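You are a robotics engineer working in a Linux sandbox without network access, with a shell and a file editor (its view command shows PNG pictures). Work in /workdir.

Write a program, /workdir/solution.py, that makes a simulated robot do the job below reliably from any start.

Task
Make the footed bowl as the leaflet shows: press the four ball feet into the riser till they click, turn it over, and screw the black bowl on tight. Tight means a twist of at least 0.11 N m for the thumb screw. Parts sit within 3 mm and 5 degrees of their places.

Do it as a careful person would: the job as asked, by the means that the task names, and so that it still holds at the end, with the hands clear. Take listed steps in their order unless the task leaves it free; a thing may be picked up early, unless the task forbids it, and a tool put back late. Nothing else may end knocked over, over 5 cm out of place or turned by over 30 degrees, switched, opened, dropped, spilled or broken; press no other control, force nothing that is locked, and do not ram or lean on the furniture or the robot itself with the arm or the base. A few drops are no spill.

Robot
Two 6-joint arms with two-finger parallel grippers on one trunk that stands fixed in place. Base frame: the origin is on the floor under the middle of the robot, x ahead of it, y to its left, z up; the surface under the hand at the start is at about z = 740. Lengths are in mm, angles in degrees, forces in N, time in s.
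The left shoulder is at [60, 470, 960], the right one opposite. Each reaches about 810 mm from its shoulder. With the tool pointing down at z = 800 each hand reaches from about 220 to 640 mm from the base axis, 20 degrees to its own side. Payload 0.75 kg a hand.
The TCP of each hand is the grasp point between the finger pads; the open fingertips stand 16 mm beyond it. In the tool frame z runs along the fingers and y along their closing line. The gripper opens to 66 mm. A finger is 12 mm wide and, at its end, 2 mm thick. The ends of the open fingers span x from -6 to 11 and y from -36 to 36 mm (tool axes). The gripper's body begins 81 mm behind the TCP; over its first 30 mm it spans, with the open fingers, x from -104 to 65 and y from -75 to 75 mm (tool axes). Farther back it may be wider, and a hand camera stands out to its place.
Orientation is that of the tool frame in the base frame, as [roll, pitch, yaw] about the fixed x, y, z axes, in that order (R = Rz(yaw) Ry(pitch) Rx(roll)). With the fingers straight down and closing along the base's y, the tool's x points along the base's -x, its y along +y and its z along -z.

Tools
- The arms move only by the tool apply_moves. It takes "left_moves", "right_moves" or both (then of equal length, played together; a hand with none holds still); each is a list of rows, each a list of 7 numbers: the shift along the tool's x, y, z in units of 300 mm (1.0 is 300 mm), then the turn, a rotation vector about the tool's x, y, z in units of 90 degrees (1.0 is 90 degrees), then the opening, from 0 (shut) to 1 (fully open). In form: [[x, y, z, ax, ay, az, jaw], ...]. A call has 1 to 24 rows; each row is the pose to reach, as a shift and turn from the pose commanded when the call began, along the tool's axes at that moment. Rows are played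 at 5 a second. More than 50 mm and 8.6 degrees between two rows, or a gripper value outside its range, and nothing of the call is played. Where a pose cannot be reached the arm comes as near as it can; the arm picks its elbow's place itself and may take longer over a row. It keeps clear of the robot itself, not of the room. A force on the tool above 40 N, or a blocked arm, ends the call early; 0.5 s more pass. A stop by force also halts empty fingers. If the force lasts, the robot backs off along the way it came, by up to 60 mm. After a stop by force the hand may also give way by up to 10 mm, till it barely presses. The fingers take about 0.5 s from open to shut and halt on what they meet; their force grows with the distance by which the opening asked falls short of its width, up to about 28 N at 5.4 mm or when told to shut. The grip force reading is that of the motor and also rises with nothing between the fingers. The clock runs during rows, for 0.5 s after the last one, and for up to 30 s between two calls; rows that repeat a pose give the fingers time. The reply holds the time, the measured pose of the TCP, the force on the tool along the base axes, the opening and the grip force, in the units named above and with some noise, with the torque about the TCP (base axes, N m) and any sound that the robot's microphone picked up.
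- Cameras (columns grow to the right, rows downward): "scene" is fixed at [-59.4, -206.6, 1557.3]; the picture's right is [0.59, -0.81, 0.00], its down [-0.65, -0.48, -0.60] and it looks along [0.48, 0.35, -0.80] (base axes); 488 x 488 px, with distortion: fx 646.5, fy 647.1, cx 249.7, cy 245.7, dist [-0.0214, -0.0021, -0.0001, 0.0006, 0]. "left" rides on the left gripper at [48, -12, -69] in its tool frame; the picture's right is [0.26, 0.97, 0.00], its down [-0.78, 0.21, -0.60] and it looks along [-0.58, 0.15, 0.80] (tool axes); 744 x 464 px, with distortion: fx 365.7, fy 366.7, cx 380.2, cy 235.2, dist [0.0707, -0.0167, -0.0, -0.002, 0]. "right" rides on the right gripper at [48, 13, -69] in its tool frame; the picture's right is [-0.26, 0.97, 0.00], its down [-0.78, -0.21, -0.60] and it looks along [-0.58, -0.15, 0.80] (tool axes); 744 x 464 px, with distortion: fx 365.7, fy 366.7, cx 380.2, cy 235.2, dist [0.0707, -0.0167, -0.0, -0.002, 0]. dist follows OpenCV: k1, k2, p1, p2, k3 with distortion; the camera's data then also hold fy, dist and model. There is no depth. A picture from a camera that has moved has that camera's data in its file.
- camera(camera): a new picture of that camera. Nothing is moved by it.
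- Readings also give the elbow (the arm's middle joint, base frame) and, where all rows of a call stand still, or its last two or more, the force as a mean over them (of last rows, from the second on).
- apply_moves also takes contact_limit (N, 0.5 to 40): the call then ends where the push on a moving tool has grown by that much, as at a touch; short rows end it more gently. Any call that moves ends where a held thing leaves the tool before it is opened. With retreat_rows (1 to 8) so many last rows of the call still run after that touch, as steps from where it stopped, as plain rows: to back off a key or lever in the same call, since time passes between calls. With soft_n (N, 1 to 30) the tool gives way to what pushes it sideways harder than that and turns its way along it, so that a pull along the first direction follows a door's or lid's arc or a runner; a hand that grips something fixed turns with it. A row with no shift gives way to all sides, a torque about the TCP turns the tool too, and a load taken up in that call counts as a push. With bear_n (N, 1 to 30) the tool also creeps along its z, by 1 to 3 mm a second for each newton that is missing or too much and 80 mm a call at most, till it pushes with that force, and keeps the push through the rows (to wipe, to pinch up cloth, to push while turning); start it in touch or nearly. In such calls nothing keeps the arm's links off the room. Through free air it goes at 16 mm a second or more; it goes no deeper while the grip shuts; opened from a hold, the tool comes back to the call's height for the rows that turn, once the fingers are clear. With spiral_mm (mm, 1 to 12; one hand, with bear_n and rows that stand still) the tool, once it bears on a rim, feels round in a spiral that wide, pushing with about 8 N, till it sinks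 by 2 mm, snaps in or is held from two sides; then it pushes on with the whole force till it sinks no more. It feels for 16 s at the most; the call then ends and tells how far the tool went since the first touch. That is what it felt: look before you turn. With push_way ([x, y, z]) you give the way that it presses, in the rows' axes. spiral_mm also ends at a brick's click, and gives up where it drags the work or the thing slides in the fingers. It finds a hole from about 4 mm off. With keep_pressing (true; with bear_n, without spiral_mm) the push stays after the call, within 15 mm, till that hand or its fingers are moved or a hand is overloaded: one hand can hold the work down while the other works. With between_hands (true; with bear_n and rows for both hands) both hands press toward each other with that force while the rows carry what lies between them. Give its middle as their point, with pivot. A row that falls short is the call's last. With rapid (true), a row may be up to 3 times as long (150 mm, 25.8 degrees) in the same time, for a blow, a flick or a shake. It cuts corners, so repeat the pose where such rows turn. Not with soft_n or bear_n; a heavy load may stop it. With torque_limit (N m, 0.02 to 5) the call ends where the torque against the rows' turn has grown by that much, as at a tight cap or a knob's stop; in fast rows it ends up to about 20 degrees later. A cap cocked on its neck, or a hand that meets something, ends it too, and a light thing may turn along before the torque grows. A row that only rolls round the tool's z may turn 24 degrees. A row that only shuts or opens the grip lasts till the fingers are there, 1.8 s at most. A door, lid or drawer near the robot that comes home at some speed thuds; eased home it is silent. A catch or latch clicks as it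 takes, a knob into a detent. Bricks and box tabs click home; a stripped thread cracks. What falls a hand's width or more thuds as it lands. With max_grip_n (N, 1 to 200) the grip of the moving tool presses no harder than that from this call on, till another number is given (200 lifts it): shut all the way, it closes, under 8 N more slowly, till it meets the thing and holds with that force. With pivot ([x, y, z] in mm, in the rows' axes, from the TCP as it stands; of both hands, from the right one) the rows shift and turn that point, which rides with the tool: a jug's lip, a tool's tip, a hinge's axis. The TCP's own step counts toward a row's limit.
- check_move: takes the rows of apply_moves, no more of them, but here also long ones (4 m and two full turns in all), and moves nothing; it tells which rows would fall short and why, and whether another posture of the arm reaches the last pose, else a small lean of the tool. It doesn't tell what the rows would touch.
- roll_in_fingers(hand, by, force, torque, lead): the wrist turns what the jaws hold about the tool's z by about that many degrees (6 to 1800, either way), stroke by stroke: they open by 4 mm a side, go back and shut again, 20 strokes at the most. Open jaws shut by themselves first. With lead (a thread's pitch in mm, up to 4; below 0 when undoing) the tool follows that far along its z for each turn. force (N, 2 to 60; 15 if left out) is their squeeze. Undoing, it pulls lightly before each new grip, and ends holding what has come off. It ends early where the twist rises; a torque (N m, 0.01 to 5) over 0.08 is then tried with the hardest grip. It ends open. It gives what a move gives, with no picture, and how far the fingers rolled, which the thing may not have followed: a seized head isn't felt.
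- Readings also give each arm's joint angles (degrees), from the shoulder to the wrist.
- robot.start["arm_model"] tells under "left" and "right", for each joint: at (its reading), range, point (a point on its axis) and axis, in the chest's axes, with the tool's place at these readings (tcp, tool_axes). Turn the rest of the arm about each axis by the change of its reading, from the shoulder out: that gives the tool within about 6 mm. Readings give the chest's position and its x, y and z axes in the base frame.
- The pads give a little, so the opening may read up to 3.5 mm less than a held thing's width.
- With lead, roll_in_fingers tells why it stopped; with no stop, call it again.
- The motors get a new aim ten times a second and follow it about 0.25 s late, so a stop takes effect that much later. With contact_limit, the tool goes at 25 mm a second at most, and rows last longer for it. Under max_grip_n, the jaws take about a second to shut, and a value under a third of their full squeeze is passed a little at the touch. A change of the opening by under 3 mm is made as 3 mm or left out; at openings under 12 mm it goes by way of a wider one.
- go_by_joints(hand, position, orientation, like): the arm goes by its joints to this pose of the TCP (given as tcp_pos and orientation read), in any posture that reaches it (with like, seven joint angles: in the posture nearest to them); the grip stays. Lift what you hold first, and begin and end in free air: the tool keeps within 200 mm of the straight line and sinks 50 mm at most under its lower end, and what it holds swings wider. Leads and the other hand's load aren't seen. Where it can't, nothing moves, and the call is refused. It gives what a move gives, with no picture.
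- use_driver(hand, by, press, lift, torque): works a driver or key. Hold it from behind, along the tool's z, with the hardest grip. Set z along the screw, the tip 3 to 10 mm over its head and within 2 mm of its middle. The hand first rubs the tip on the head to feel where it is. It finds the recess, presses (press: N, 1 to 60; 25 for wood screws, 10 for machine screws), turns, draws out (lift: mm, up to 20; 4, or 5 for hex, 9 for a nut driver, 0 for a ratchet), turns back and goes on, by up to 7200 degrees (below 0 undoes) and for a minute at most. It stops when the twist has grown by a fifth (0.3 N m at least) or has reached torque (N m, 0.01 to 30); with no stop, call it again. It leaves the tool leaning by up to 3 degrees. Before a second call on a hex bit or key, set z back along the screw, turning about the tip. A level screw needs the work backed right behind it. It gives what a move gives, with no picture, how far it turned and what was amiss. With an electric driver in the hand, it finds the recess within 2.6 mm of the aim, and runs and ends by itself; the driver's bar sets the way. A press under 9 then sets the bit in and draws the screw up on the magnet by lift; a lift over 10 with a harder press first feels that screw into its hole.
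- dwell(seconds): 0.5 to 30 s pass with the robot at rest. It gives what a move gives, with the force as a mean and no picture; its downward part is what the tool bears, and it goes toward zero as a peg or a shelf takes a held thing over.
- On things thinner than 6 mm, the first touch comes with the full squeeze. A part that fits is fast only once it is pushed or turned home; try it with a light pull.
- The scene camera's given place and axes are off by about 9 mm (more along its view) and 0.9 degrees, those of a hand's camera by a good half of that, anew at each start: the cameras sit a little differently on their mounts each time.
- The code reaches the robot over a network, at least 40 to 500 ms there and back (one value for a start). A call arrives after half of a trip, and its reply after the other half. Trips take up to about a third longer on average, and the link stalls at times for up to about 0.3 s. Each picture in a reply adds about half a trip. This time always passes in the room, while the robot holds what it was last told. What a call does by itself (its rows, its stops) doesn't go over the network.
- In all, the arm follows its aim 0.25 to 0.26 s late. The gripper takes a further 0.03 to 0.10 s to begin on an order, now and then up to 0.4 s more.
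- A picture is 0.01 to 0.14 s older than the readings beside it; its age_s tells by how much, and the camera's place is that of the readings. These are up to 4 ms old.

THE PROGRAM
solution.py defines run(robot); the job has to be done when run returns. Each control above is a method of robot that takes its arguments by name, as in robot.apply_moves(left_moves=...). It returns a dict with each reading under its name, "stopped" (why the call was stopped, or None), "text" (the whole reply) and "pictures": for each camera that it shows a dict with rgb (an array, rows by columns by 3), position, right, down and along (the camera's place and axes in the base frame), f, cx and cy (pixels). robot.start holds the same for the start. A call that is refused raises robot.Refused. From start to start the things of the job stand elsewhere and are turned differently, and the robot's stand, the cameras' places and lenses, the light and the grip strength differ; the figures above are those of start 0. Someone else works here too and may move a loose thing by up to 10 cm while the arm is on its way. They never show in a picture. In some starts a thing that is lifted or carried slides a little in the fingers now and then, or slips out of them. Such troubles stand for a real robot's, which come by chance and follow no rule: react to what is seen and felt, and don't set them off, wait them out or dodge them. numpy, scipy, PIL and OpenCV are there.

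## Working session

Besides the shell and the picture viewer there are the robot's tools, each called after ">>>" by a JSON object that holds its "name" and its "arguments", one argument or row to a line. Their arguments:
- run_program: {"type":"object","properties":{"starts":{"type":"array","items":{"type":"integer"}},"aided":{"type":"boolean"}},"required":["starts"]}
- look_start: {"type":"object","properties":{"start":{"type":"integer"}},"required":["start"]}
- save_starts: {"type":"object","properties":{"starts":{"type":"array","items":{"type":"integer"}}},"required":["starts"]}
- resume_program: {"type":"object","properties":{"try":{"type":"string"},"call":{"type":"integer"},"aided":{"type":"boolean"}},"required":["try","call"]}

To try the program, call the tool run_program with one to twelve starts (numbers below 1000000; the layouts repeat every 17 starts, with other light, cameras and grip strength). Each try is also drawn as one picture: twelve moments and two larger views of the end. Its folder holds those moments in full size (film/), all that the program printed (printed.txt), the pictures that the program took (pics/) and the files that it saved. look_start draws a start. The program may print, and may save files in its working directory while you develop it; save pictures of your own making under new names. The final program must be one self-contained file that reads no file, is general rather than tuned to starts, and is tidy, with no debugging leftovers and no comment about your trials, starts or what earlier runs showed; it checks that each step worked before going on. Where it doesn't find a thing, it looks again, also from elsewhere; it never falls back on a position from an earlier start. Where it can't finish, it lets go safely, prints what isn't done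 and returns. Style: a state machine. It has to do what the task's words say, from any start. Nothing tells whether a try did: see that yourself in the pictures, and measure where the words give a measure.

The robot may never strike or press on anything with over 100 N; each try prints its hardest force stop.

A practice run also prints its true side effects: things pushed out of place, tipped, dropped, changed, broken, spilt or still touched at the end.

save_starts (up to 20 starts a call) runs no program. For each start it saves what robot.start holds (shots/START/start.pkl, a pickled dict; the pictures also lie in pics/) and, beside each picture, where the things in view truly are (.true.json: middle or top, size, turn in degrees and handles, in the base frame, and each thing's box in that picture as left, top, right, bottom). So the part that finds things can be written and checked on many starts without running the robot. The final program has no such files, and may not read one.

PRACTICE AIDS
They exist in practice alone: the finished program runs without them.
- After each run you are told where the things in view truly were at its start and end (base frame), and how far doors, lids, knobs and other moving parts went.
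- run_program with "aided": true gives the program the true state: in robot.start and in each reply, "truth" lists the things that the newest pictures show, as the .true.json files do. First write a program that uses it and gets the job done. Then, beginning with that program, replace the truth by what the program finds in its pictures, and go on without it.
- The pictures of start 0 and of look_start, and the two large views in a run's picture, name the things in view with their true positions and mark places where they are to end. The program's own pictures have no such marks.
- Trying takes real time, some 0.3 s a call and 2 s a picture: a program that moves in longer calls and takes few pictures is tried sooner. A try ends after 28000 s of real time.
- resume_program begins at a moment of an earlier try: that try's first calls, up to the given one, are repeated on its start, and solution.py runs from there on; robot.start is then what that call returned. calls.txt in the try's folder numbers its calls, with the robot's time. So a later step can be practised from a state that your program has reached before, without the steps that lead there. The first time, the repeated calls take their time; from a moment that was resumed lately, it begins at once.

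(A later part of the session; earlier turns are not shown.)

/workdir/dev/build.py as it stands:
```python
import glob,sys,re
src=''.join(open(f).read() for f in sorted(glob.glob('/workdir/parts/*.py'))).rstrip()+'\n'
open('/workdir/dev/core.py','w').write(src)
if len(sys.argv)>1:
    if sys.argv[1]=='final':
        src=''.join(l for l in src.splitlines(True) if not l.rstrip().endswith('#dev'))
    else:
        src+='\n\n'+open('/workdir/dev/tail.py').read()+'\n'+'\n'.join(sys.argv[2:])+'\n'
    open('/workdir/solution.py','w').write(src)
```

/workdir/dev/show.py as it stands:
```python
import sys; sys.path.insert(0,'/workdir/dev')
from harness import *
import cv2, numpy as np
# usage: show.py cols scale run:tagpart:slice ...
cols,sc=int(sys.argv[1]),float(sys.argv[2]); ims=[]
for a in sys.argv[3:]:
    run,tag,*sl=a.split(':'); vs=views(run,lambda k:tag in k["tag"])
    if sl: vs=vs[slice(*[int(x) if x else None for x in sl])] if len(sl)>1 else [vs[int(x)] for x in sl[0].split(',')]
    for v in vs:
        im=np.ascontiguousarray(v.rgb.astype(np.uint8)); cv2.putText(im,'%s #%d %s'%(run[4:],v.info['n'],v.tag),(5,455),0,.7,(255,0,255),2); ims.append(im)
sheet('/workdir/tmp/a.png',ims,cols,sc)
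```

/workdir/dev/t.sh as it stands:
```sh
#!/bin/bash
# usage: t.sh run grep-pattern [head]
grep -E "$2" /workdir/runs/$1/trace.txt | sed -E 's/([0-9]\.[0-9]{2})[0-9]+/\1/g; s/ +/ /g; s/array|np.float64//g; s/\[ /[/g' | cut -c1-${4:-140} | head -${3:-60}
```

>>> {"name": "run_program", "arguments": {
  "starts": [68,69,70,71,72,73,74,75,76,77]
}}

```text
start 68: the program ran to its end; ended at 975 s after 551 calls; force stops 0; side effects: none; picture: runs/047_start68/film.png
truly, at the start (base frame, mm): round riser middle [387.0, 65.0, 758.0], turned -89.0 degrees; black bowl middle [400.0, 348.0, 771.0], turned -84.0 degrees; ball foot middle [506.0, 110.0, 760.0], turned -142.0 degrees; ball foot middle [493.0, 44.0, 759.0], turned 54.0 degrees; ball foot middle [304.0, 17.0, 760.0], turned 138.0 degrees; ball foot middle [277.0, 77.0, 760.0], turned 179.0 degrees; thumb screw middle [439.0, -125.0, 770.0], turned -89.0 degrees; bowl project board middle [477.0, 66.0, 752.0], turned -89.0 degrees; bowl leaflet middle [651.0, 68.0, 882.0], turned -89.0 degrees
truly, at the end (base frame, mm): round riser middle [318.0, 83.0, 781.0], turned -48.0 degrees; black bowl middle [317.0, 84.0, 812.0], turned 141.0 degrees; ball foot middle [280.0, 85.0, 766.0], turned 135.0 degrees; ball foot middle [316.0, 45.0, 766.0], turned 18.0 degrees; thumb screw middle [318.0, 83.0, 796.0], turned -85.0 degrees; teal t-shirt middle [428.0, -489.0, 772.0], its own corners (two of the hem, then the upper outer ends) [[403.0, -516.0, 741.0], [413.0, -457.0, 741.0], [398.0, -398.0, 741.0], [472.0, -533.0, 741.0]], the middle of its top edge [443.0, -465.0, 801.0], 19% lying open
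Done: the footed bowl is made.

start 69: the program ran to its end; ended at 843 s after 544 calls; force stops 0; side effects: none; picture: runs/047_start69/film.png
truly, at the start (base frame, mm): round riser middle [457.0, 190.0, 758.0], turned -90.0 degrees; black bowl middle [479.0, 468.0, 772.0], turned -17.0 degrees; ball foot middle [539.0, 182.0, 760.0], turned -164.0 degrees; ball foot middle [431.0, 43.0, 760.0], turned -115.0 degrees; ball foot middle [456.0, 286.0, 760.0], turned 149.0 degrees; ball foot middle [349.0, -51.0, 760.0], turned -139.0 degrees; thumb screw middle [505.0, 0.0, 770.0], turned -90.0 degrees; bowl project board middle [547.0, 190.0, 752.0], turned -90.0 degrees; teal t-shirt middle [478.0, -338.0, 772.0], its own corners (two of the hem, then the upper outer ends) [[453.0, -366.0, 741.0], [464.0, -307.0, 741.0], [448.0, -248.0, 741.0], [523.0, -383.0, 741.0]], the middle of its top edge [493.0, -315.0, 801.0], 19% lying open; bowl leaflet middle [720.0, 188.0, 882.0], turned -90.0 degrees
truly, at the end (base frame, mm): round riser middle [424.0, 201.0, 781.0], turned -45.0 degrees; black bowl middle [423.0, 201.0, 812.0], turned -131.0 degrees; ball foot middle [386.0, 201.0, 766.0], turned 150.0 degrees; ball foot middle [424.0, 239.0, 766.0], turned 121.0 degrees; thumb screw middle [424.0, 201.0, 796.0], turned -95.0 degrees; teal t-shirt middle [478.0, -338.0, 772.0], its own corners (two of the hem, then the upper outer ends) [[453.0, -366.0, 741.0], [464.0, -307.0, 741.0], [448.0, -248.0, 741.0], [523.0, -383.0, 741.0]], the middle of its top edge [493.0, -315.0, 801.0], 19% lying open; beige diamond middle [360.0, -717.0, 748.0], turned -94.0 degrees; beige diamond middle [435.0, -717.0, 748.0], turned -68.0 degrees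; black diamond middle [510.0, -717.0, 757.0], turned -106.0 degrees; bowl project board middle [546.0, 190.0, 752.0], turned -90.0 degrees
Done: the footed bowl is made.

start 70: the program ran to its end; ended at 1008 s after 593 calls; force stops 0; side effects: none; picture: runs/047_start70/film.png
truly, at the start (base frame, mm): round riser middle [477.0, 79.0, 758.0], turned -94.0 degrees; black bowl middle [487.0, 355.0, 772.0], turned 174.0 degrees; ball foot middle [579.0, -247.0, 750.0], turned 144.0 degrees; ball foot middle [332.0, -126.0, 760.0], turned 179.0 degrees; ball foot middle [524.0, 163.0, 760.0], turned 6.0 degrees; ball foot middle [420.0, -249.0, 750.0], turned 102.0 degrees; thumb screw middle [514.0, -114.0, 770.0], turned -94.0 degrees; bowl project board middle [567.0, 73.0, 752.0], turned -94.0 degrees; teal t-shirt middle [528.0, -489.0, 772.0], its own corners (two of the hem, then the upper outer ends) [[503.0, -516.0, 741.0], [513.0, -457.0, 741.0], [498.0, -398.0, 741.0], [572.0, -533.0, 741.0]], the middle of its top edge [543.0, -465.0, 801.0], 19% lying open
truly, at the end (base frame, mm): round riser middle [377.0, 105.0, 781.0], turned -37.0 degrees; black bowl middle [378.0, 104.0, 812.0], turned 52.0 degrees; ball foot middle [372.0, 143.0, 766.0], turned -75.0 degrees; thumb screw middle [377.0, 105.0, 796.0], turned -165.0 degrees; teal t-shirt middle [528.0, -489.0, 772.0], its own corners (two of the hem, then the upper outer ends) [[503.0, -516.0, 741.0], [513.0, -457.0, 741.0], [498.0, -398.0, 741.0], [572.0, -533.0, 741.0]], the middle of its top edge [543.0, -465.0, 801.0], 19% lying open
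Done: the footed bowl is made.

start 71: the program ran to its end; ended at 1509 s after 986 calls; force stops 0; side effects: none; picture: runs/047_start71/film.png
truly, at the start (base frame, mm): round riser middle [437.0, 235.0, 758.0], turned -93.0 degrees; black bowl middle [479.0, 452.0, 774.0], turned 148.0 degrees; ball foot middle [341.0, -59.0, 750.0], turned -17.0 degrees; ball foot middle [510.0, 94.0, 760.0], turned 174.0 degrees; ball foot middle [299.0, 165.0, 760.0], turned 149.0 degrees; ball foot middle [438.0, 54.0, 760.0], turned -3.0 degrees; thumb screw middle [476.0, 42.0, 770.0], turned -93.0 degrees; teal t-shirt middle [478.0, -289.0, 772.0], its own corners (two of the hem, then the upper outer ends) [[453.0, -316.0, 741.0], [463.0, -257.0, 741.0], [448.0, -198.0, 741.0], [522.0, -333.0, 741.0]], the middle of its top edge [493.0, -265.0, 801.0], 19% lying open; bowl project board middle [527.0, 229.0, 752.0], turned -93.0 degrees; bowl leaflet middle [701.0, 219.0, 882.0], turned -93.0 degrees
truly, at the end (base frame, mm): round riser middle [403.0, 256.0, 781.0], turned -56.0 degrees; black bowl middle [403.0, 256.0, 812.0], turned 60.0 degrees; ball foot middle [410.0, 293.0, 766.0], turned 137.0 degrees; ball foot middle [365.0, 263.0, 766.0], turned 54.0 degrees; thumb screw middle [403.0, 256.0, 796.0], turned -169.0 degrees; teal t-shirt middle [478.0, -289.0, 772.0], its own corners (two of the hem, then the upper outer ends) [[453.0, -316.0, 741.0], [463.0, -257.0, 741.0], [448.0, -198.0, 741.0], [522.0, -333.0, 741.0]], the middle of its top edge [493.0, -265.0, 801.0], 19% lying open; beige diamond middle [360.0, -667.0, 748.0], turned -94.0 degrees; beige diamond middle [435.0, -667.0, 748.0], turned -68.0 degrees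; black diamond middle [510.0, -667.0, 757.0], turned -106.0 degrees; bowl project board middle [528.0, 229.0, 752.0], turned -93.0 degrees
Setback in check_top: the riser does not stand on its feet
Setback in fit_foot: the foot did not find its hole
Setback in take_bowl: the fingers missed the bowl
Done: the footed bowl is made.

start 72: the program ran to its end; ended at 1232 s after 784 calls; force stops 0; side effects: none; picture: runs/047_start72/film.png
truly, at the start (base frame, mm): round riser middle [473.0, 160.0, 758.0], turned -91.0 degrees; black bowl middle [494.0, 419.0, 774.0], turned -71.0 degrees; ball foot middle [486.0, -123.0, 750.0], turned -177.0 degrees; ball foot middle [560.0, -13.0, 759.0], turned -108.0 degrees; ball foot middle [560.0, 174.0, 760.0], turned 79.0 degrees; ball foot middle [555.0, 80.0, 760.0], turned -109.0 degrees; thumb screw middle [518.0, -31.0, 770.0], turned -91.0 degrees; bowl project board middle [562.0, 158.0, 752.0], turned -91.0 degrees; teal t-shirt middle [528.0, -289.0, 772.0], its own corners (two of the hem, then the upper outer ends) [[503.0, -316.0, 741.0], [513.0, -257.0, 741.0], [498.0, -198.0, 741.0], [572.0, -333.0, 741.0]], the middle of its top edge [543.0, -265.0, 801.0], 19% lying open
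truly, at the end (base frame, mm): round riser middle [347.0, 149.0, 781.0], turned -36.0 degrees; black bowl middle [347.0, 149.0, 812.0], turned 167.0 degrees; ball foot middle [291.0, 180.0, 759.0], turned 32.0 degrees; thumb screw middle [347.0, 149.0, 796.0], turned -162.0 degrees; beige diamond middle [410.0, -667.0, 748.0], turned -94.0 degrees; teal t-shirt middle [528.0, -289.0, 772.0], its own corners (two of the hem, then the upper outer ends) [[503.0, -316.0, 741.0], [513.0, -257.0, 741.0], [498.0, -198.0, 741.0], [572.0, -333.0, 741.0]], the middle of its top edge [543.0, -265.0, 801.0], 19% lying open; beige diamond middle [485.0, -667.0, 748.0], turned -68.0 degrees; black diamond middle [560.0, -667.0, 757.0], turned -106.0 degrees
Setback in fit_foot: the foot did not find its hole
Done: the footed bowl is made.

start 73: the program ran to its end; ended at 973 s after 580 calls; force stops 0; side effects: none; picture: runs/047_start73/film.png
truly, at the start (base frame, mm): round riser middle [382.0, 242.0, 758.0], turned -93.0 degrees; black bowl middle [424.0, 391.0, 774.0], turned 175.0 degrees; ball foot middle [399.0, -130.0, 751.0], turned -32.0 degrees; ball foot middle [322.0, 396.0, 760.0], turned -124.0 degrees; ball foot middle [359.0, 151.0, 760.0], turned 176.0 degrees; ball foot middle [289.0, -148.0, 750.0], turned 46.0 degrees; thumb screw middle [423.0, 50.0, 770.0], turned -93.0 degrees; bowl leaflet middle [645.0, 229.0, 882.0], turned -93.0 degrees; bowl project board middle [472.0, 237.0, 752.0], turned -93.0 degrees; teal t-shirt middle [428.0, -338.0, 772.0], its own corners (two of the hem, then the upper outer ends) [[403.0, -366.0, 741.0], [414.0, -307.0, 741.0], [398.0, -248.0, 741.0], [473.0, -383.0, 741.0]], the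 middle of its top edge [443.0, -315.0, 801.0], 19% lying open
truly, at the end (base frame, mm): round riser middle [303.0, 248.0, 781.0], turned -16.0 degrees; black bowl middle [302.0, 247.0, 812.0], turned 103.0 degrees; thumb screw middle [303.0, 248.0, 796.0], turned -157.0 degrees; teal t-shirt middle [428.0, -338.0, 772.0], its own corners (two of the hem, then the upper outer ends) [[403.0, -366.0, 741.0], [414.0, -307.0, 741.0], [398.0, -248.0, 741.0], [473.0, -383.0, 741.0]], the middle of its top edge [443.0, -315.0, 801.0], 19% lying open; beige diamond middle [385.0, -717.0, 748.0], turned -68.0 degrees; black diamond middle [460.0, -717.0, 757.0], turned -106.0 degrees; beige diamond middle [310.0, -717.0, 748.0], turned -94.0 degrees; bowl project board middle [472.0, 238.0, 752.0], turned -93.0 degrees; bowl leaflet middle [645.0, 229.0, 882.0], turned -93.0 degrees
Done: the footed bowl is made.

start 74: the program ran to its end; ended at 1086 s after 565 calls; force stops 0; side effects: none; picture: runs/047_start74/film.png
truly, at the start (base frame, mm): round riser middle [391.0, 232.0, 758.0], turned -89.0 degrees; black bowl middle [429.0, 403.0, 774.0], turned 46.0 degrees; ball foot middle [326.0, -57.0, 750.0], turned -17.0 degrees; ball foot middle [407.0, -11.0, 760.0], turned -11.0 degrees; ball foot middle [511.0, 272.0, 760.0], turned 43.0 degrees; ball foot middle [530.0, 118.0, 760.0], turned -53.0 degrees; thumb screw middle [444.0, 43.0, 770.0], turned -89.0 degrees; bowl project board middle [481.0, 233.0, 752.0], turned -89.0 degrees; teal t-shirt middle [428.0, -288.0, 772.0], its own corners (two of the hem, then the upper outer ends) [[403.0, -316.0, 741.0], [413.0, -257.0, 741.0], [398.0, -198.0, 741.0], [473.0, -333.0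, 741.0]], the middle of its top edge [443.0, -265.0, 801.0], 19% lying open; bowl leaflet middle [655.0, 236.0, 882.0], turned -89.0 degrees
truly, at the end (base frame, mm): round riser middle [366.0, 244.0, 781.0], turned -59.0 degrees; black bowl middle [367.0, 244.0, 812.0], turned -53.0 degrees; ball foot middle [376.0, 281.0, 766.0], turned -150.0 degrees; ball foot middle [330.0, 253.0, 766.0], turned -40.0 degrees; thumb screw middle [366.0, 244.0, 796.0], turned -168.0 degrees; teal t-shirt middle [428.0, -288.0, 772.0], its own corners (two of the hem, then the upper outer ends) [[403.0, -316.0, 741.0], [413.0, -257.0, 741.0], [398.0, -198.0, 741.0], [473.0, -333.0, 741.0]], the middle of its top edge [443.0, -265.0, 801.0], 19% lying open; beige diamond middle [385.0, -667.0, 748.0], turned -68.0 degrees; black diamond middle [460.0, -667.0, 757.0], turned -106.0 degrees; beige diamond middle [310.0, -667.0, 748.0], turned -94.0 degrees; bowl project board middle [481.0, 234.0, 752.0], turned -89.0 degrees; bowl leaflet middle [655.0, 236.0, 882.0], turned -89.0 degrees
Done: the footed bowl is made.

start 75: the program ran to its end; ended at 1057 s after 590 calls; force stops 0; side effects: none; picture: runs/047_start75/film.png
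truly, at the start (base frame, mm): round riser middle [380.0, 183.0, 758.0], turned -95.0 degrees; black bowl middle [410.0, 377.0, 774.0], turned 39.0 degrees; ball foot middle [237.0, -30.0, 760.0], turned 65.0 degrees; ball foot middle [392.0, -99.0, 757.0], turned 113.0 degrees; ball foot middle [476.0, 192.0, 760.0], turned -131.0 degrees; ball foot middle [297.0, 258.0, 760.0], turned 161.0 degrees; thumb screw middle [413.0, -11.0, 770.0], turned -95.0 degrees; bowl project board middle [470.0, 174.0, 752.0], turned -95.0 degrees; bowl leaflet middle [643.0, 159.0, 882.0], turned -95.0 degrees; teal t-shirt middle [428.0, -389.0, 772.0], its own corners (two of the hem, then the upper outer ends) [[403.0, -416.0, 741.0], [413.0, -357.0, 741.0], [398.0, -298.0, 741.0], [472.0, -433.0, 741.0]], the middle of its top edge [443.0, -365.0, 801.0], 19% lying open
truly, at the end (base frame, mm): round riser middle [292.0, 206.0, 781.0], turned -101.0 degrees; black bowl middle [292.0, 205.0, 812.0], turned -94.0 degrees; ball foot middle [324.0, 227.0, 766.0], turned 114.0 degrees; ball foot middle [271.0, 237.0, 766.0], turned 101.0 degrees; thumb screw middle [292.0, 206.0, 796.0], turned 152.0 degrees; teal t-shirt middle [428.0, -389.0, 772.0], its own corners (two of the hem, then the upper outer ends) [[403.0, -416.0, 741.0], [413.0, -357.0, 741.0], [398.0, -298.0, 741.0], [472.0, -433.0, 741.0]], the middle of its top edge [443.0, -365.0, 801.0], 19% lying open; beige diamond middle [385.0, -767.0, 748.0], turned -68.0 degrees; black diamond middle [460.0, -767.0, 757.0], turned -106.0 degrees; beige diamond middle [310.0, -767.0, 748.0], turned -94.0 degrees; bowl project board middle [470.0, 175.0, 752.0], turned -95.0 degrees
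Done: the footed bowl is made.

start 76: the program ran to its end; ended at 893 s after 540 calls; force stops 0; side effects: none; picture: runs/047_start76/film.png
truly, at the start (base frame, mm): round riser middle [423.0, 141.0, 758.0], turned -87.0 degrees; black bowl middle [363.0, 347.0, 774.0], turned 98.0 degrees; ball foot middle [334.0, 185.0, 760.0], turned 120.0 degrees; ball foot middle [553.0, 192.0, 760.0], turned 73.0 degrees; ball foot middle [569.0, -104.0, 760.0], turned -8.0 degrees; ball foot middle [438.0, -206.0, 757.0], turned 160.0 degrees; thumb screw middle [483.0, -46.0, 770.0], turned -87.0 degrees; bowl project board middle [513.0, 146.0, 752.0], turned -87.0 degrees; bowl leaflet middle [687.0, 155.0, 882.0], turned -87.0 degrees
truly, at the end (base frame, mm): round riser middle [333.0, 155.0, 781.0], turned -68.0 degrees; black bowl middle [333.0, 156.0, 812.0], turned -16.0 degrees; ball foot middle [299.0, 170.0, 766.0], turned 141.0 degrees; ball foot middle [349.0, 190.0, 766.0], turned 124.0 degrees; thumb screw middle [333.0, 155.0, 796.0], turned -166.0 degrees; teal t-shirt middle [478.0, -438.0, 772.0], its own corners (two of the hem, then the upper outer ends) [[453.0, -466.0, 741.0], [464.0, -407.0, 741.0], [448.0, -348.0, 741.0], [523.0, -483.0, 741.0]], the middle of its top edge [493.0, -415.0, 801.0], 19% lying open
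Done: the footed bowl is made.

start 77: the program ran to its end; ended at 1313 s after 656 calls; force stops 0; side effects: none; picture: runs/047_start77/film.png
truly, at the start (base frame, mm): round riser middle [380.0, 90.0, 758.0], turned -91.0 degrees; black bowl middle [444.0, 308.0, 774.0], turned 75.0 degrees; ball foot middle [285.0, 52.0, 760.0], turned -68.0 degrees; ball foot middle [503.0, -29.0, 759.0], turned 128.0 degrees; ball foot middle [474.0, -128.0, 760.0], turned -47.0 degrees; ball foot middle [295.0, -235.0, 751.0], turned -95.0 degrees; thumb screw middle [428.0, -100.0, 770.0], turned -91.0 degrees; bowl project board middle [470.0, 89.0, 752.0], turned -91.0 degrees; bowl leaflet middle [644.0, 87.0, 882.0], turned -91.0 degrees
truly, at the end (base frame, mm): round riser middle [294.0, 116.0, 781.0], turned -49.0 degrees; black bowl middle [294.0, 115.0, 812.0], turned 6.0 degrees; ball foot middle [291.0, 78.0, 766.0], turned 174.0 degrees; thumb screw middle [294.0, 116.0, 796.0], turned 157.0 degrees; teal t-shirt middle [428.0, -489.0, 772.0], its own corners (two of the hem, then the upper outer ends) [[403.0, -516.0, 741.0], [413.0, -457.0, 741.0], [398.0, -398.0, 741.0], [472.0, -533.0, 741.0]], the middle of its top edge [443.0, -465.0, 801.0], 19% lying open
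Setback in fit_foot: the socket is not where it was
Done: the footed bowl is made.
```

```bash
cd /workdir; dev/t.sh 047_start72 '.' 400 150 | sed -n '9,200p' | grep -v "^ hole" | head -150
```

```text
-- CHECK_RISER #46 t98
riser [450.2 192.4 767. ] 45.0 [False False False False] True []
-- TAKE_FOOT #48 t102
 raised 0.0
foot [532.3 206.4 761.1] tilt 82 heading 20 left fit lean 38 gap 2.4 cost 1.6
 crossed [41.8 46.5 70.2 80.6 18. 81. ] [41.8 46.5 70.2 80.6 -18. 81. ] [42. 46.8 69.8 80.8 -17.8 80.8]
 held at [3.3 0.4 8.6] 22.4
 in hand [3.2 0.1 8.6] [4.2 -0.3 6.8] alpha 41.2 side 0.5 score 2.6
-- FIT_FOOT #65 t130
 socket [476.2 164.9 767. ] gap 30.2 cost 0.4
 in hand [3.3 0. 8.6] [4.2 -0.3 7. ] alpha 41.0 side 0.3 score 1.5
 in after 0 [0.8 0.6 -9.2]
 pushed 39 True [5.7 -1.2 21.4] [476.5 166.7 778.1]
-- CHECK_RISER #96 t170
 crossed [45.3 38.6 74.8 67.8 -18. -110.2] [45.3 38.6 74.8 67.8 18. -110.2] [45.2 38.1 74.8 67.1 17.9 -109.1]
riser [447.5 188. 767. ] 45.0 [False False False True] True []
-- TAKE_FOOT #100 t181
 raised -0.1
foot [539.6 115.3 761.1] tilt 84 heading -170 left carry lean 24 gap 12.8 cost 2.3
 held at [2.4 0.2 9.1] 22.7
-- LAY_DOWN #116 t208
 lay at [370. 260. 761.1] cost 1.6 lean 33 tilt 74 heading 15
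-- TAKE_FOOT #124 t229
 raised 0.5
foot [369.4 252.7 761.1] tilt 84 heading 24 left fit lean 40 gap 12.7 cost 0.1
 held at [4.1 0.2 8.5] 22.7
 in hand [4. 0.1 8.5] [5.1 -0.3 6.7] alpha 39.4 side 1.8 score 2.5
-- FIT_FOOT #139 t252
 socket [474.7 215.9 767. ] gap 31.9 cost 0.3
 in hand [4.1 0.1 8.6] [5.3 -0.4 6.5] alpha 41.2 side 11.0 score 1.2
 not in [1.3 0.5 -0.9]
 in hand [4.1 0. 8.6] [5.2 -0.4 6.7] alpha 41.4 side 11.6 score 2.0
 not in [0.3 -1.1 0.7]
 in hand [4.1 0. 8.6] [5.1 -0.3 6.9] alpha 41.2 side 11.4 score 2.0
 not in [1.4 0.1 -0.6]
 in hand [4.1 0. 8.6] [5.1 -0.4 6.8] alpha 41.4 side 11.6 score 1.9
 not in [1.7 -0.2 -0.1]
 in hand [4.1 -0. 8.6] [5.1 -0.4 6.8] alpha 41.4 side 11.6 score 2.0
 not in [0.3 -0.9 0.9]
 in hand [4.1 -0. 8.6] [3.9 0. 8.8] alpha 42.9 side 11.4 score 2.0
 not in [0. -2.5 1.1]
 in hand [4.1 0. 8.6] [5.1 -0.3 6.9] alpha 41.4 side 11.6 score 2.1
 not in [1.2 -0.9 0.9]
 in hand [4.1 -0.1 8.6] [5. -0.4 6.9] alpha 41.4 side 11.6 score 2.0
 not in [1. -0.5 -0.6]
Setback in fit_foot: the foot did not find its hole
-- RECOVER #262 t388
 lay at [490. 290. 761.1] cost 1.3 lean 34 tilt 74 heading 45
-- SURVEY #270 t403
left 7 views 7 on grid 4 unseen 0 6
right 4 views 2 on grid 4 unseen 0 21
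bowl [465. 445. 799.] 0.99
riser [450. 185. 767.] 0.95
gold [491.4 290.9 761.1] [474.4 -90.8 752.1] [495.8 6.9 780. ] [545.3 24. 761.1]
-- CHECK_RISER #294 t448
riser [449.3 184.3 767. ] 42.5 [False False False True] True []
-- TAKE_FOOT #297 t459
 raised 0.2
foot [491.4 291.8 761.1] tilt 83 heading 44 left fit lean 36 gap 6.2 cost 0.8
 crossed [34.4 40.6 79.1 79.6 18. 114. ] [34.4 40.6 79.1 79.6 -18. 114. ] [34.5 40.1 78.9 80.2 -17.8 113.4]
 held at [2.3 0.3 7.9] 22.4
 in hand [2. 0.1 7.8] [3.3 -0.4 5.7] alpha 43.5 side -0.6 score 2.6
-- FIT_FOOT #315 t489
 socket [476.3 209.8 767. ] gap 11.2 cost 0.5
 in hand [1.4 0.2 7.4] [1.1 0.3 7.8] alpha 44.3 side -5.0 score 1.4
 in after 0 [0.9 0.1 -8.5]
 pushed 54 False [11.1 -5. 31.6] [472.8 214.1 780.8]
-- CHECK_RISER #351 t536
 crossed [44.2 22.5 97.5 73.7 -18. -100.1] [44.2 22.5 97.5 73.7 18. -100.1] [44. 22. 97.6 73.5 17.7 -99.7]
riser [444.3 183.6 767. ] 44.0 [True False False True] True []
-- PRESS_FEET #356 t547
 pushed 24 True [1.4 -0.6 18.4] [471.2 208.4 778.5]
-- CHECK_RISER #371 t566
riser [444.1 184.4 767. ] 44.5 [True False False True] True []
-- TAKE_FOOT #373 t568
 raised 0.6
foot [544.7 24.8 761.1] tilt 67 heading -141 right carry lean 36 gap 0.9 cost 5.4
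 held at [3.1 -0.2 9.5] 22.4
-- LAY_DOWN #390 t602
 lay at [310. 20. 761.1] cost 2.6 lean 29 tilt 74 heading -90
 crossed [51.2 35. 78.2 -94.4 18. -94.3] [51.2 35. 78.2 -94.4 -18. -94.3] [51.2 35.1 78.3 -95.2 -17.8 -93.7]
-- TAKE_FOOT #398 t617
 crossed [40.9 21.9 101.8 -112.8 -18. -42.3] [40.9 21.9 101.8 -112.8 18. -42.3] [40.9 21.6 102.1 -113.2 18. -42.1]
 raised 0.1
foot [316.9 18.8 761.1] tilt 84 heading -96 left fit lean 40 gap 10.9 cost 0.0
 held at [3. 0.1 8.3] 22.7
 in hand [2.7 -0. 8.1] [3.7 -0.4 6.5] alpha 39.5 side -3.7 score 2.5
-- FIT_FOOT #419 t660
 socket [416.3 157. 767. ] gap 18.8 cost 0.3
 in hand [2.7 -0. 8.1] [3.8 -0.4 6.4] alpha 36.9 side -3.3 score 1.2
 in after 0 [1.6 -0.5 -9.4]
 pushed 30 True [2.5 1.3 17.8] [418.2 157.5 778.1]
-- CHECK_RISER #446 t694
riser [442.6 180.3 767. ] 44.5 [True False True True] True []
-- TAKE_FOOT #448 t699
 raised 0.3
foot [473.6 -91.7 752.1] tilt 95 heading 143 right carry lean 0 gap 15.3 cost 1.4
 held at [4.6 -0.5 7.5] 22.1
-- LAY_DOWN #463 t730
 lay at [310. 20. 761.1] cost 3.0 lean 12 tilt 84 heading -90
-- TAKE_FOOT #471 t747
 raised 1.0
foot [313.3 24. 761.1] tilt 68 heading -82 left fit lean 28 gap 12.7 cost -0.5
 held at [5.3 0.1 7.9] 22.7
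 in hand [5.2 -0.1 7.9] [5.7 -0.2 7. ] alpha 36.5 side -2.9 score 2.1
-- FIT_FOOT #489 t781
 socket [415.1 207.1 767. ] gap 7.3 cost 0.2
 in hand [4.8 0.1 7.7] [6.3 -0.4 5.1] alpha 37.7 side -5.3 score 1.2
 in after 0 [0.5 -0.5 -9.7]
 pushed 36 True [7.1 -3.9 18.9] [413.2 209.8 777.9]
-- CHECK_RISER #520 t819
riser [438.8 181.7 767. ] 45.0 [True True True True] True []
-- TURN_OVER #523 t825
 tip onto [338.8 161.7 754. ] -120 cost 6.9 ball [412. 154.8 778. ] lean 12
-- CHECK_TOP #539 t867
top [338. 178. 790.1] [338.4 178. 790.1]
-- TAKE_BOWL #541 t872
bowl [466.4 452.5 797.7] [0.3 0.2 57.3] 100.0
 [466.4 452.5 797.7] [0.3 0.2 57.3] 2 False
 grasp cost 0.2 [0.1 0.3 -1. ] [5. 65.4 12.8]
 again [466. 452.8 798.2] 100.0
-- SET_BOWL #553 t895
 riser [337.6 178.5 790.1] was [338. 178. 790.1]
 in hand [8.8 62.4 16.4] [9.3 -17.6 53.7] foot [17. 47. 63.2] 2.7
 in hand [8.5 63.2 17.9] [9.1 -17.6 53.7] foot [16.5 47.8 64.8] 2.7
 in hand [8.1 63.2 18.4] [9.5 -17.3 53.8] foot [16.4 48.1 65.4] 2.7
-- CHECK_BOWL #568 t920
bowl [333.6 174.1 835.7] [0.9 -0.5 57.3] 94.96
 [333.6 174.1 835.7] [0.7 -0.5 57.3] 2 False
-- TAKE_SCREW #573 t932
 screw [500.2 2.2 786.7] ((0.91), True)
screw right cost 5.0 [0.5 0. 0.8]
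 head [500.6 3.6 785.3] ((1.0), True)
 head [500.3 3. 786.3] ((0.98), True)
-- SET_SCREW #590 t967
 rim [333.1 174.3 836.4] 89.47
 in hand [4.4 -0.6 10.3] [30. 0.4 48.8] [18.5 -0.4 33.3] ((1.0), True)
 in hand [6.1 -0.5 13.2] [31.2 0. 48.1] [20.8 -0.5 35.8] ((1.0), True)
 in after 0 [1.3 -0.1 -7.3]
 [2. 1.1 -7.5]
 [0.9 1.8 -7.6]
 [1.3 1.8 -7.5]
 [1.4 1.7 -7.4]
 [1.2 0.8 -7.4]
 [2. 0.7 -7.3]
-- TIGHTEN #615 t998
 head [334.1 173.5 816.3] ((0.98), True)
 head [334.1 173.4 817.1] ((0.98), True)
 stroke 270.0 idle 0.03 0.01 0.03 -0.02 0.04 0.03 0.00 [-0.5 -2.6 13.6] 24.0
 head [333.1 175.2 816.8] ((0.96), True)
```

View /workdir/runs/047_start72/film.png

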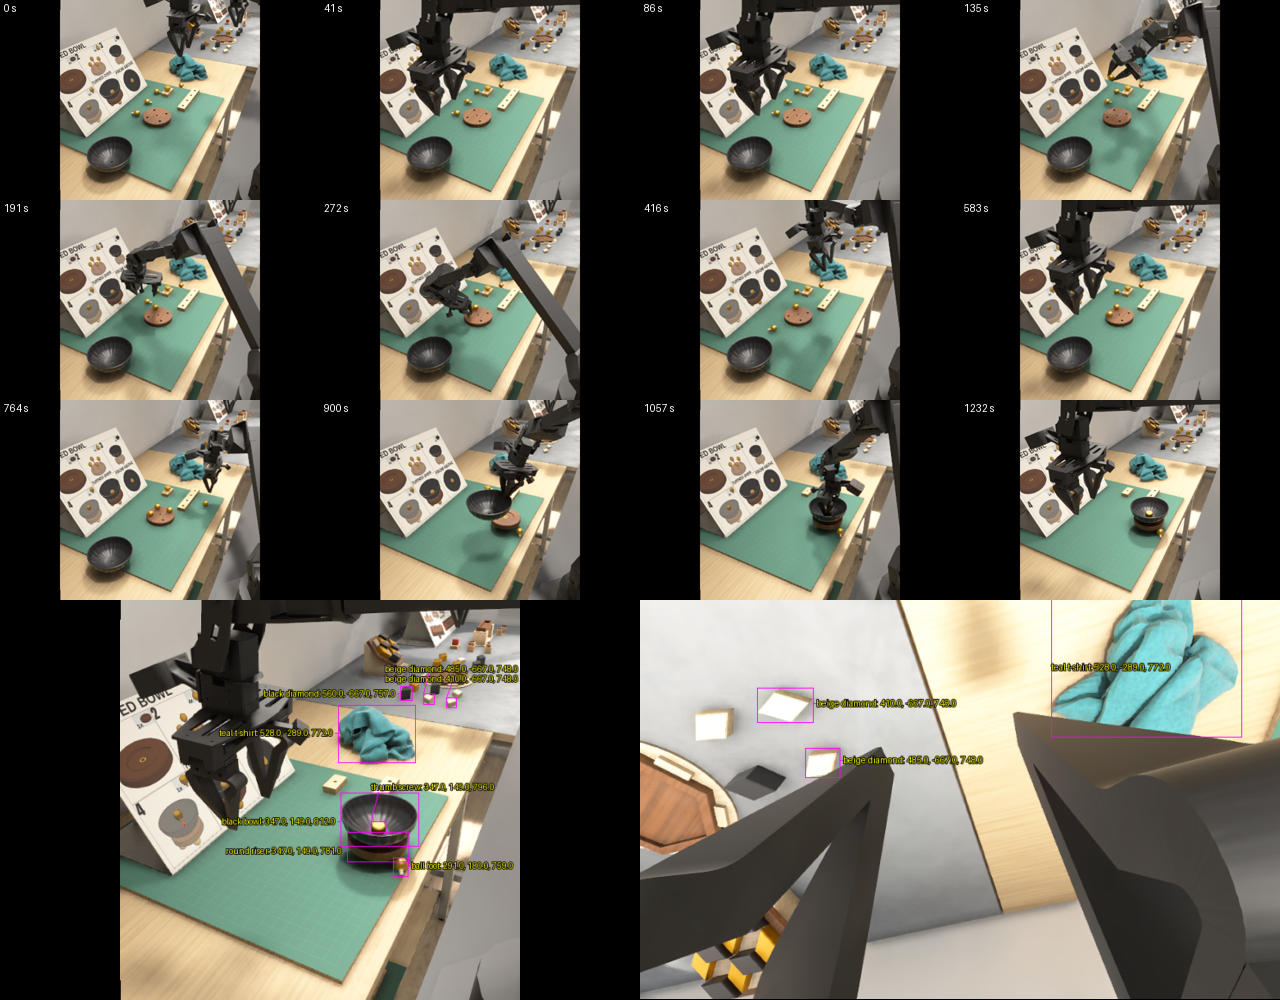

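```bash
cd /workdir; grep -h "tip onto" runs/047*/trace.txt | cut -c1-120;  dev/t.sh 047_start71 '.' 600 150 | sed -n '/TURN_OVER/,$p' | grep -v "^ hole" | head -130
```

```text
   tip onto [318.9 100.4 754. ] -135 cost 0.9 ball [352.3  73.3 778. ] lean 25
   tip onto [447.  221.1 754. ] 30 cost 0.4 ball [473.7 248.2 778. ] lean 25
   tip onto [376.5  75.7 754. ] -120 cost 2.6 ball [428.5  50.1 778. ] lean 12
   tip onto [423.6 237.9 754. ] 45 cost 0.2 ball [451.  264.3 778. ] lean 25
   tip onto [423.5 232.4 754. ] 45 cost 0.9 ball [449.9 259.7 778. ] lean 12
   tip onto [338.8 161.7 754. ] -120 cost 6.9 ball [412.  154.8 778. ] lean 12
   tip onto [304.9 227.9 754. ] 75 cost 3.4 ball [393.2 253.3 778. ] lean 12
   tip onto [369.3 256.5 754. ] 45 cost 1.2 ball [396.2 283.4 778. ] lean 12
   tip onto [261.7 195.9 754. ] -165 cost 2.6 ball [314.1 169.7 778. ] lean 12
   tip onto [343.6 113.1 754. ] -150 cost 2.2 ball [395.3  87.6 778. ] lean 25
   tip onto [283.2  87.7 754. ] -150 cost 2.6 ball [376.8 120.3 778. ] lean 25
-- TURN_OVER #399 t600
 tip onto [423.6 237.9 754. ] 45 cost 0.2 ball [451. 264.3 778. ] lean 25
-- CHECK_TOP #413 t635
Setback in check_top: the riser does not stand on its feet
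-- RECOVER #415 t640
-- SURVEY #415 t640
left 6 views 6 on grid 4 unseen 0 28
right 4 views 2 on grid 4 unseen 0 7
bowl [465. 455. 799.] 0.99
riser [425. 235. 767.] 0.94
gold [557.7 258.7 761.1] [478.2 44. 780. ]
-- CHECK_RISER #436 t682
riser [423.1 237.2 767. ] 44.5 [False True True True] True []
-- TAKE_FOOT #439 t695
 raised 0.3
foot [561.2 259.1 761.1] tilt 69 heading 1 left fit lean 26 gap 9.4 cost 0.4
 held at [6. 0.4 9. ] 22.6
 in hand [5.7 0.3 8.9] [6.2 0. 7.8] alpha 42.7 side -3.5 score 2.2
-- FIT_FOOT #456 t726
 socket [450.2 263.8 767. ] gap 17.2 cost 0.1
 in hand [5.9 0.3 9. ] [6.8 -0.2 7.2] alpha 38.8 side -2.9 score 1.5
 not in [0.7 -0.4 -1.7]
 not in [0.5 -0.1 -2. ]
 not in [1.1 -0.1 -2.2]
 in hand [4.3 0.5 8.1] [4.9 0.2 7. ] alpha 38.8 side -2.9 score 0.5
 not in [0.9 0.1 -0.8]
 in hand [4.2 0.5 8.1] [4.8 0.2 7. ] alpha 38.8 side -2.9 score 0.4
 not in [0.4 -0.5 -1. ]
 in hand [4.2 0.5 8.1] [4.8 0.2 7. ] alpha 38.8 side -2.9 score 0.4
 not in [0.3 -0. -1.9]
 not in [0.4 -0.1 -2.1]
 not in [1.9 0.5 -5.3]
Setback in fit_foot: the foot did not find its hole
-- RECOVER #610 t892
 lay at [340. 290. 761.1] cost 1.2 lean 35 tilt 74 heading -75
 crossed [9.3 -2.8 128.7 -63.9 18. -129.3] [9.3 -2.8 128.7 -63.9 -18. -129.3] [9.1 -2.9 128.8 -63.7 -17.7 -129.4]
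-- SURVEY #621 t917
 crossed [16.3 4. 126.4 -77.7 -18. -104.1] [16.3 4. 126.4 -77.7 18. -104.1] [16.5 3.6 126.7 -78. 17.9 -103.7]
left 5 views 5 on grid 4 unseen 2 42
right 4 views 4 on grid 4 unseen 0 32
bowl [455. 445. 799.] 0.55
riser [430. 235. 767.] 0.97
gold [345.2 299.2 761.1] [477.7 42.9 780. ]
-- CHECK_RISER #642 t959
riser [427.7 234.4 767. ] 44.5 [False True True True] True []
-- TAKE_FOOT #645 t970
 raised 0.3
foot [345.6 299. 761.1] tilt 82 heading -66 left fit lean 34 gap 10.6 cost 0.6
 crossed [12. 1.1 135.6 -56.7 18. -120.4] [12. 1.1 135.6 -56.7 -18. -120.4] [11.7 1.2 135.5 -57.4 -17.8 -119.7]
 held at [5.8 0.4 9.5] 22.6
 in hand [5.6 0.3 9.5] [6.4 -0.1 7.9] alpha 45.8 side 1.1 score 2.5
-- FIT_FOOT #661 t997
 socket [454.8 261.1 767. ] gap 7.1 cost 0.4
 in hand [5.6 0.5 9.4] [6.1 0.3 8.4] alpha 45.0 side -0.2 score 1.6
 in after 1 [1.1 -1.5 -9.3]
 pushed 30 True [7.4 -0.7 14. ] [449.5 260.3 777.2]
-- CHECK_RISER #692 t1039
 crossed [35. 7.7 126. 36.6 -18. -52.6] [35. 7.7 126. 36.6 18. -52.6] [35. 7.5 126.1 37.3 17.5 -53.5]
riser [423.5 232.4 767. ] 46.0 [True True True True] True []
-- TURN_OVER #696 t1048
 tip onto [423.5 232.4 754. ] 45 cost 0.9 ball [449.9 259.7 778. ] lean 12
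-- CHECK_TOP #711 t1088
top [411.8 227.9 790.1] [411.9 228.8 790.1]
-- TAKE_BOWL #713 t1093
bowl [458.1 451.6 797.9] [-0.2 0.4 57.3] 100.0
 [458.1 451.6 797.9] [-0.1 0.3 57.3] 2 False
 grasp cost 0.2 [0.1 0.3 -1. ] [5. 65.4 12.8]
 again [455.2 455.5 792.3] 44.44
Setback in take_bowl: the fingers missed the bowl
-- RECOVER #724 t1111
-- SURVEY #726 t1114
left 6 views 6 on grid 4 unseen 0 16
right 4 views 2 on grid 4 unseen 0 24
bowl [385. 375. 799.] 0.99
riser [410. 230. 790.1] 0.95
gold [475.1 50.5 780. ]
-- CHECK_TOP #747 t1149
top [411.8 228.9 790.1] [411.4 228.8 790.1]
-- TAKE_BOWL #750 t1164
bowl [392.3 375.1 798. ] [0.4 -0. 57.3] 94.32
 [392.3 375.1 798.1] [0.3 0. 57.3] 2 False
 grasp cost 0.2 [0.1 -0.3 -1. ] [5. 65.4 12.8]
 again [392.3 375.2 798.8] 100.0
-- SET_BOWL #761 t1185
 riser [412.2 229.4 790.1] was [411.8 228.9 790.1]
 in hand [-0.9 63.6 19.4] [10.1 -16.3 54. ] foot [7.9 49.3 66.5] 2.3
 in hand [-0.5 63.5 19.2] [9.7 -16.7 54. ] foot [8. 48.9 66.2] 2.3
 in hand [-1.1 63.7 19.9] [10.1 -16.3 54. ] foot [7.7 49.4 67. ] 2.3
-- CHECK_BOWL #775 t1209
bowl [404.9 237.1 835.6] [-0. -0.5 57.3] 100.0
 [404.9 237.1 835.6] [0. -0.5 57.3] 2 False
-- TAKE_SCREW #780 t1222
 screw [480.2 42.6 786.1] ((0.77), True)
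screw left cost 3.1 [0.4 0. 0.9]
 head [480.8 41.6 784.8] ((0.68), True)
 head [480.2 42.7 787. ] ((0.87), True)
-- SET_SCREW #795 t1250
 rim [405. 237. 836.6] 83.33
 in hand [-0.5 0.6 7. ] [22.8 -0.8 52.6] [10.2 0.2 31.7] ((0.85), True)
 in hand [-1.2 0.7 7.9] [23.2 -0.3 52.4] [9.7 0.5 32.5] ((0.98), True)
 in after 0 [-0.1 -0. -7.6]
 [1.1 -1.5 -7.7]
 [2.2 -2.1 -7.2]
 [1.8 -2.9 -7. ]
 [1.5 -2.2 -7.5]
 [2.2 -2.8 -7.5]
 [2.5 -2.2 -7.4]
-- TIGHTEN #822 t1283
 head [404.8 238.1 816.8] ((0.98), True)
 head [404.8 237.7 817.4] ((0.93), True)
 stroke 270.0 idle 0.05 -0.04 0.01 -0.05 -0.01 0.02 0.02 [2.6 -2.7 13.5] 24.1
 head [403.8 239. 817.5] ((0.88), True)
 stroke 270.0 idle 0.05 0.03 0.02 0.01 0.02 0.06 -0.01 [0.2 -2.3 13.4] 24.1
 head [402.5 241.3 816.7] ((0.84), True)
 stroke 270.0 idle 0.05 0.00 -0.01 0.03 0.04 0.01 0.04 [1.7 -1.4 13.9] 24.1
 head [400.5 242.6 815.9] ((0.88), True)
 stroke 270.0 idle 0.05 -0.00 -0.02 0.00 -0.02 -0.02 -0.02 [-1.6 -0.6 8.3] 24.1
 head [400.3 243.7 815.2] ((0.9), True)
 stroke 270.0 idle 0.05 -0.00 -0.04 -0.01 0.03 0.02 -0.00 [-0.9 0.5 14.9] 24.1
 head [398.1 245.5 814.5] ((0.9), True)
 stroke 270.0 idle 0.05 0.00 0.04 -0.07 -0.01 0.02 -0.01 [1. -1.6 15.1] 24.1
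 head [396.6 247.1 813.9] ((0.91), True)
 stroke 270.0 idle 0.05 0.03 0.02 -0.01 -0.02 -0.01 0.06 [-1.7 0.7 9.8] 24.1
 head [396.7 246.8 813. ] ((0.88), True)
 stroke 270.0 idle 0.05 -0.03 0.00 0.03 0.02 -0.01 0.14 [2.6 -2.7 12.1] 24.1
 head [395.6 247.8 812.2] ((0.9), True)
 stroke 75.0 idle 0.05 0.17 0.16 0.23 [-0.4 0.6 9.1] 24.1
-- FINISH #980 t1494
bowl [394.3 251.3 835.7] [0.1 -0.1 57.3] 100.0
 [394.3 251.3 835.7] [0.1 -0.1 57.3] 0 True
```

```bash
cd /workdir; python3 dev/build.py dev 'RESUME="047_start72/523_TURN_OVER"' 'STOP="CHECK_TOP"' "
def probe(job,arm,tag,names=None,point=None):
    v=arm.look(); p,R=arm.pose()
    print('   .',tag,'#%d'%job.robot.n,p+R@BALL_GRIP,'F',arm.reading('wrist_force'),'w',arm.width,[(t['name'][:5],t['centre'],t['tilt']) for t in job.robot.truth if t['name'] in ('round riser','ball foot')])
Job.probe=probe"
```

```text
(no output)
```

>>> {"name": "resume_program", "arguments": {
  "try": "047_start72",
  "call": 523,
  "aided": true
}}

```text
start 72: the program ran to its end; ended at 868 s after 23 calls; force stops 0; side effects: none; picture: runs/048_start72/film.png
truly, at the start (base frame, mm): round riser middle [473.0, 160.0, 758.0], turned -91.0 degrees; black bowl middle [494.0, 419.0, 774.0], turned -71.0 degrees; ball foot middle [486.0, -123.0, 750.0], turned -177.0 degrees; ball foot middle [560.0, -13.0, 759.0], turned -108.0 degrees; ball foot middle [560.0, 174.0, 760.0], turned 79.0 degrees; ball foot middle [555.0, 80.0, 760.0], turned -109.0 degrees; thumb screw middle [518.0, -31.0, 770.0], turned -91.0 degrees; bowl project board middle [562.0, 158.0, 752.0], turned -91.0 degrees; teal t-shirt middle [528.0, -289.0, 772.0], its own corners (two of the hem, then the upper outer ends) [[503.0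, -316.0, 741.0], [513.0, -257.0, 741.0], [498.0, -198.0, 741.0], [572.0, -333.0, 741.0]], the middle of its top edge [543.0, -265.0, 801.0], 19% lying open
truly, at the end (base frame, mm): round riser middle [360.0, 149.0, 782.0], turned 5.0 degrees; black bowl middle [494.0, 419.0, 774.0], turned -71.0 degrees; ball foot middle [340.0, 182.0, 760.0], turned -100.0 degrees; ball foot middle [384.0, 179.0, 768.0], turned 18.0 degrees; thumb screw middle [518.0, -31.0, 770.0], turned -91.0 degrees; bowl project board middle [562.0, 158.0, 752.0], turned -91.0 degrees; bowl leaflet middle [736.0, 154.0, 882.0], turned -91.0 degrees; beige diamond middle [410.0, -667.0, 748.0], turned -94.0 degrees; teal t-shirt middle [528.0, -289.0, 772.0], its own corners (two of the hem, then the upper outer ends) [[503.0, -316.0, 741.0], [513.0, -257.0, 741.0], [498.0, -198.0, 741.0], [572.0, -333.0, 741.0]], the middle of its top edge [543.0, -265.0, 801.0], 19% lying open; beige diamond middle [485.0, -667.0, 748.0], turned -68.0 degrees; black diamond middle [560.0, -667.0, 757.0], turned -106.0 degrees
```

```bash
cd /workdir; cat runs/048_start72/trace.txt | cut -c1-330; python3 dev/show.py 3 0.62 048_start72:probe
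```

```text
-- TURN_OVER #523 t0
   tip onto [338.8 161.7 754. ] -120 cost 6.9 ball [412.  154.8 778. ] lean 12
   . gripped #533 [413.4 155.6 778.1] F [-2.8  0.9  1.4] w 22.7 [('round', [461.0, 149.0, 758.0], 0), ('ball ', [435.0, 176.0, 774.0], 0), ('ball ', [434.0, 123.0, 773.0], 0), ('ball ', [487.0, 122.0, 773.0], 0), ('ball ', [488.0, 175.0, 773.0], 0)]
   . hanging #536 [307.1 108.  870.2] F [ 0.8 -0.6  0. ] w 22.7 [('round', [325.0, 75.0, 828.0], 67), ('ball ', [299.0, 108.0, 835.0], 68), ('ball ', [324.0, 74.0, 869.0], 67), ('ball ', [364.0, 68.0, 834.0], 67), ('ball ', [339.0, 100.0, 799.0], 67)]
   . on rim #538 [308.  108.8 846.5] F [ 1.  -1.3 -0.5] w 22.7 [('round', [325.0, 75.0, 805.0], 69), ('ball ', [300.0, 107.0, 810.0], 70), ('ball ', [325.0, 75.0, 845.0], 69), ('ball ', [364.0, 67.0, 809.0], 69), ('ball ', [338.0, 99.0, 774.0], 69)]
   . over #540 [329.3 137.5 841.6] F [-2.7  1.8  8. ] w 22.7 [('round', [339.0, 93.0, 804.0], 87), ('ball ', [313.0, 125.0, 807.0], 88), ('ball ', [347.0, 103.0, 843.0], 87), ('ball ', [379.0, 88.0, 802.0], 87), ('ball ', [344.0, 109.0, 767.0], 87)]
   . down #542 [355.7 186.6 803.1] F [-2.1  2.   3.1] w 22.4 [('round', [352.0, 122.0, 798.0], 140), ('ball ', [341.0, 181.0, 760.0], 81), ('ball ', [377.0, 153.0, 809.0], 140), ('ball ', [386.0, 111.0, 778.0], 140), ('ball ', [334.0, 109.0, 765.0], 140)]
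   . open #544 [354.2 187.2 801. ] F [-2.5  0.2  2.1] w 34.3 [('round', [355.0, 121.0, 798.0], 140), ('ball ', [341.0, 181.0, 760.0], 81), ('ball ', [380.0, 151.0, 808.0], 140), ('ball ', [387.0, 109.0, 775.0], 140), ('ball ', [334.0, 109.0, 765.0], 140)]
   . out #546 [387.6 247.3 830.3] F [ 3.9  0.  -2.1] w 34.3 [('round', [360.0, 149.0, 782.0], 178), ('ball ', [340.0, 182.0, 760.0], 79), ('ball ', [384.0, 179.0, 768.0], 178), ('ball ', [389.0, 125.0, 766.0], 178), ('ball ', [336.0, 120.0, 766.0], 178)]
-- CHECK_TOP #546 t868
peak 151 MB
```

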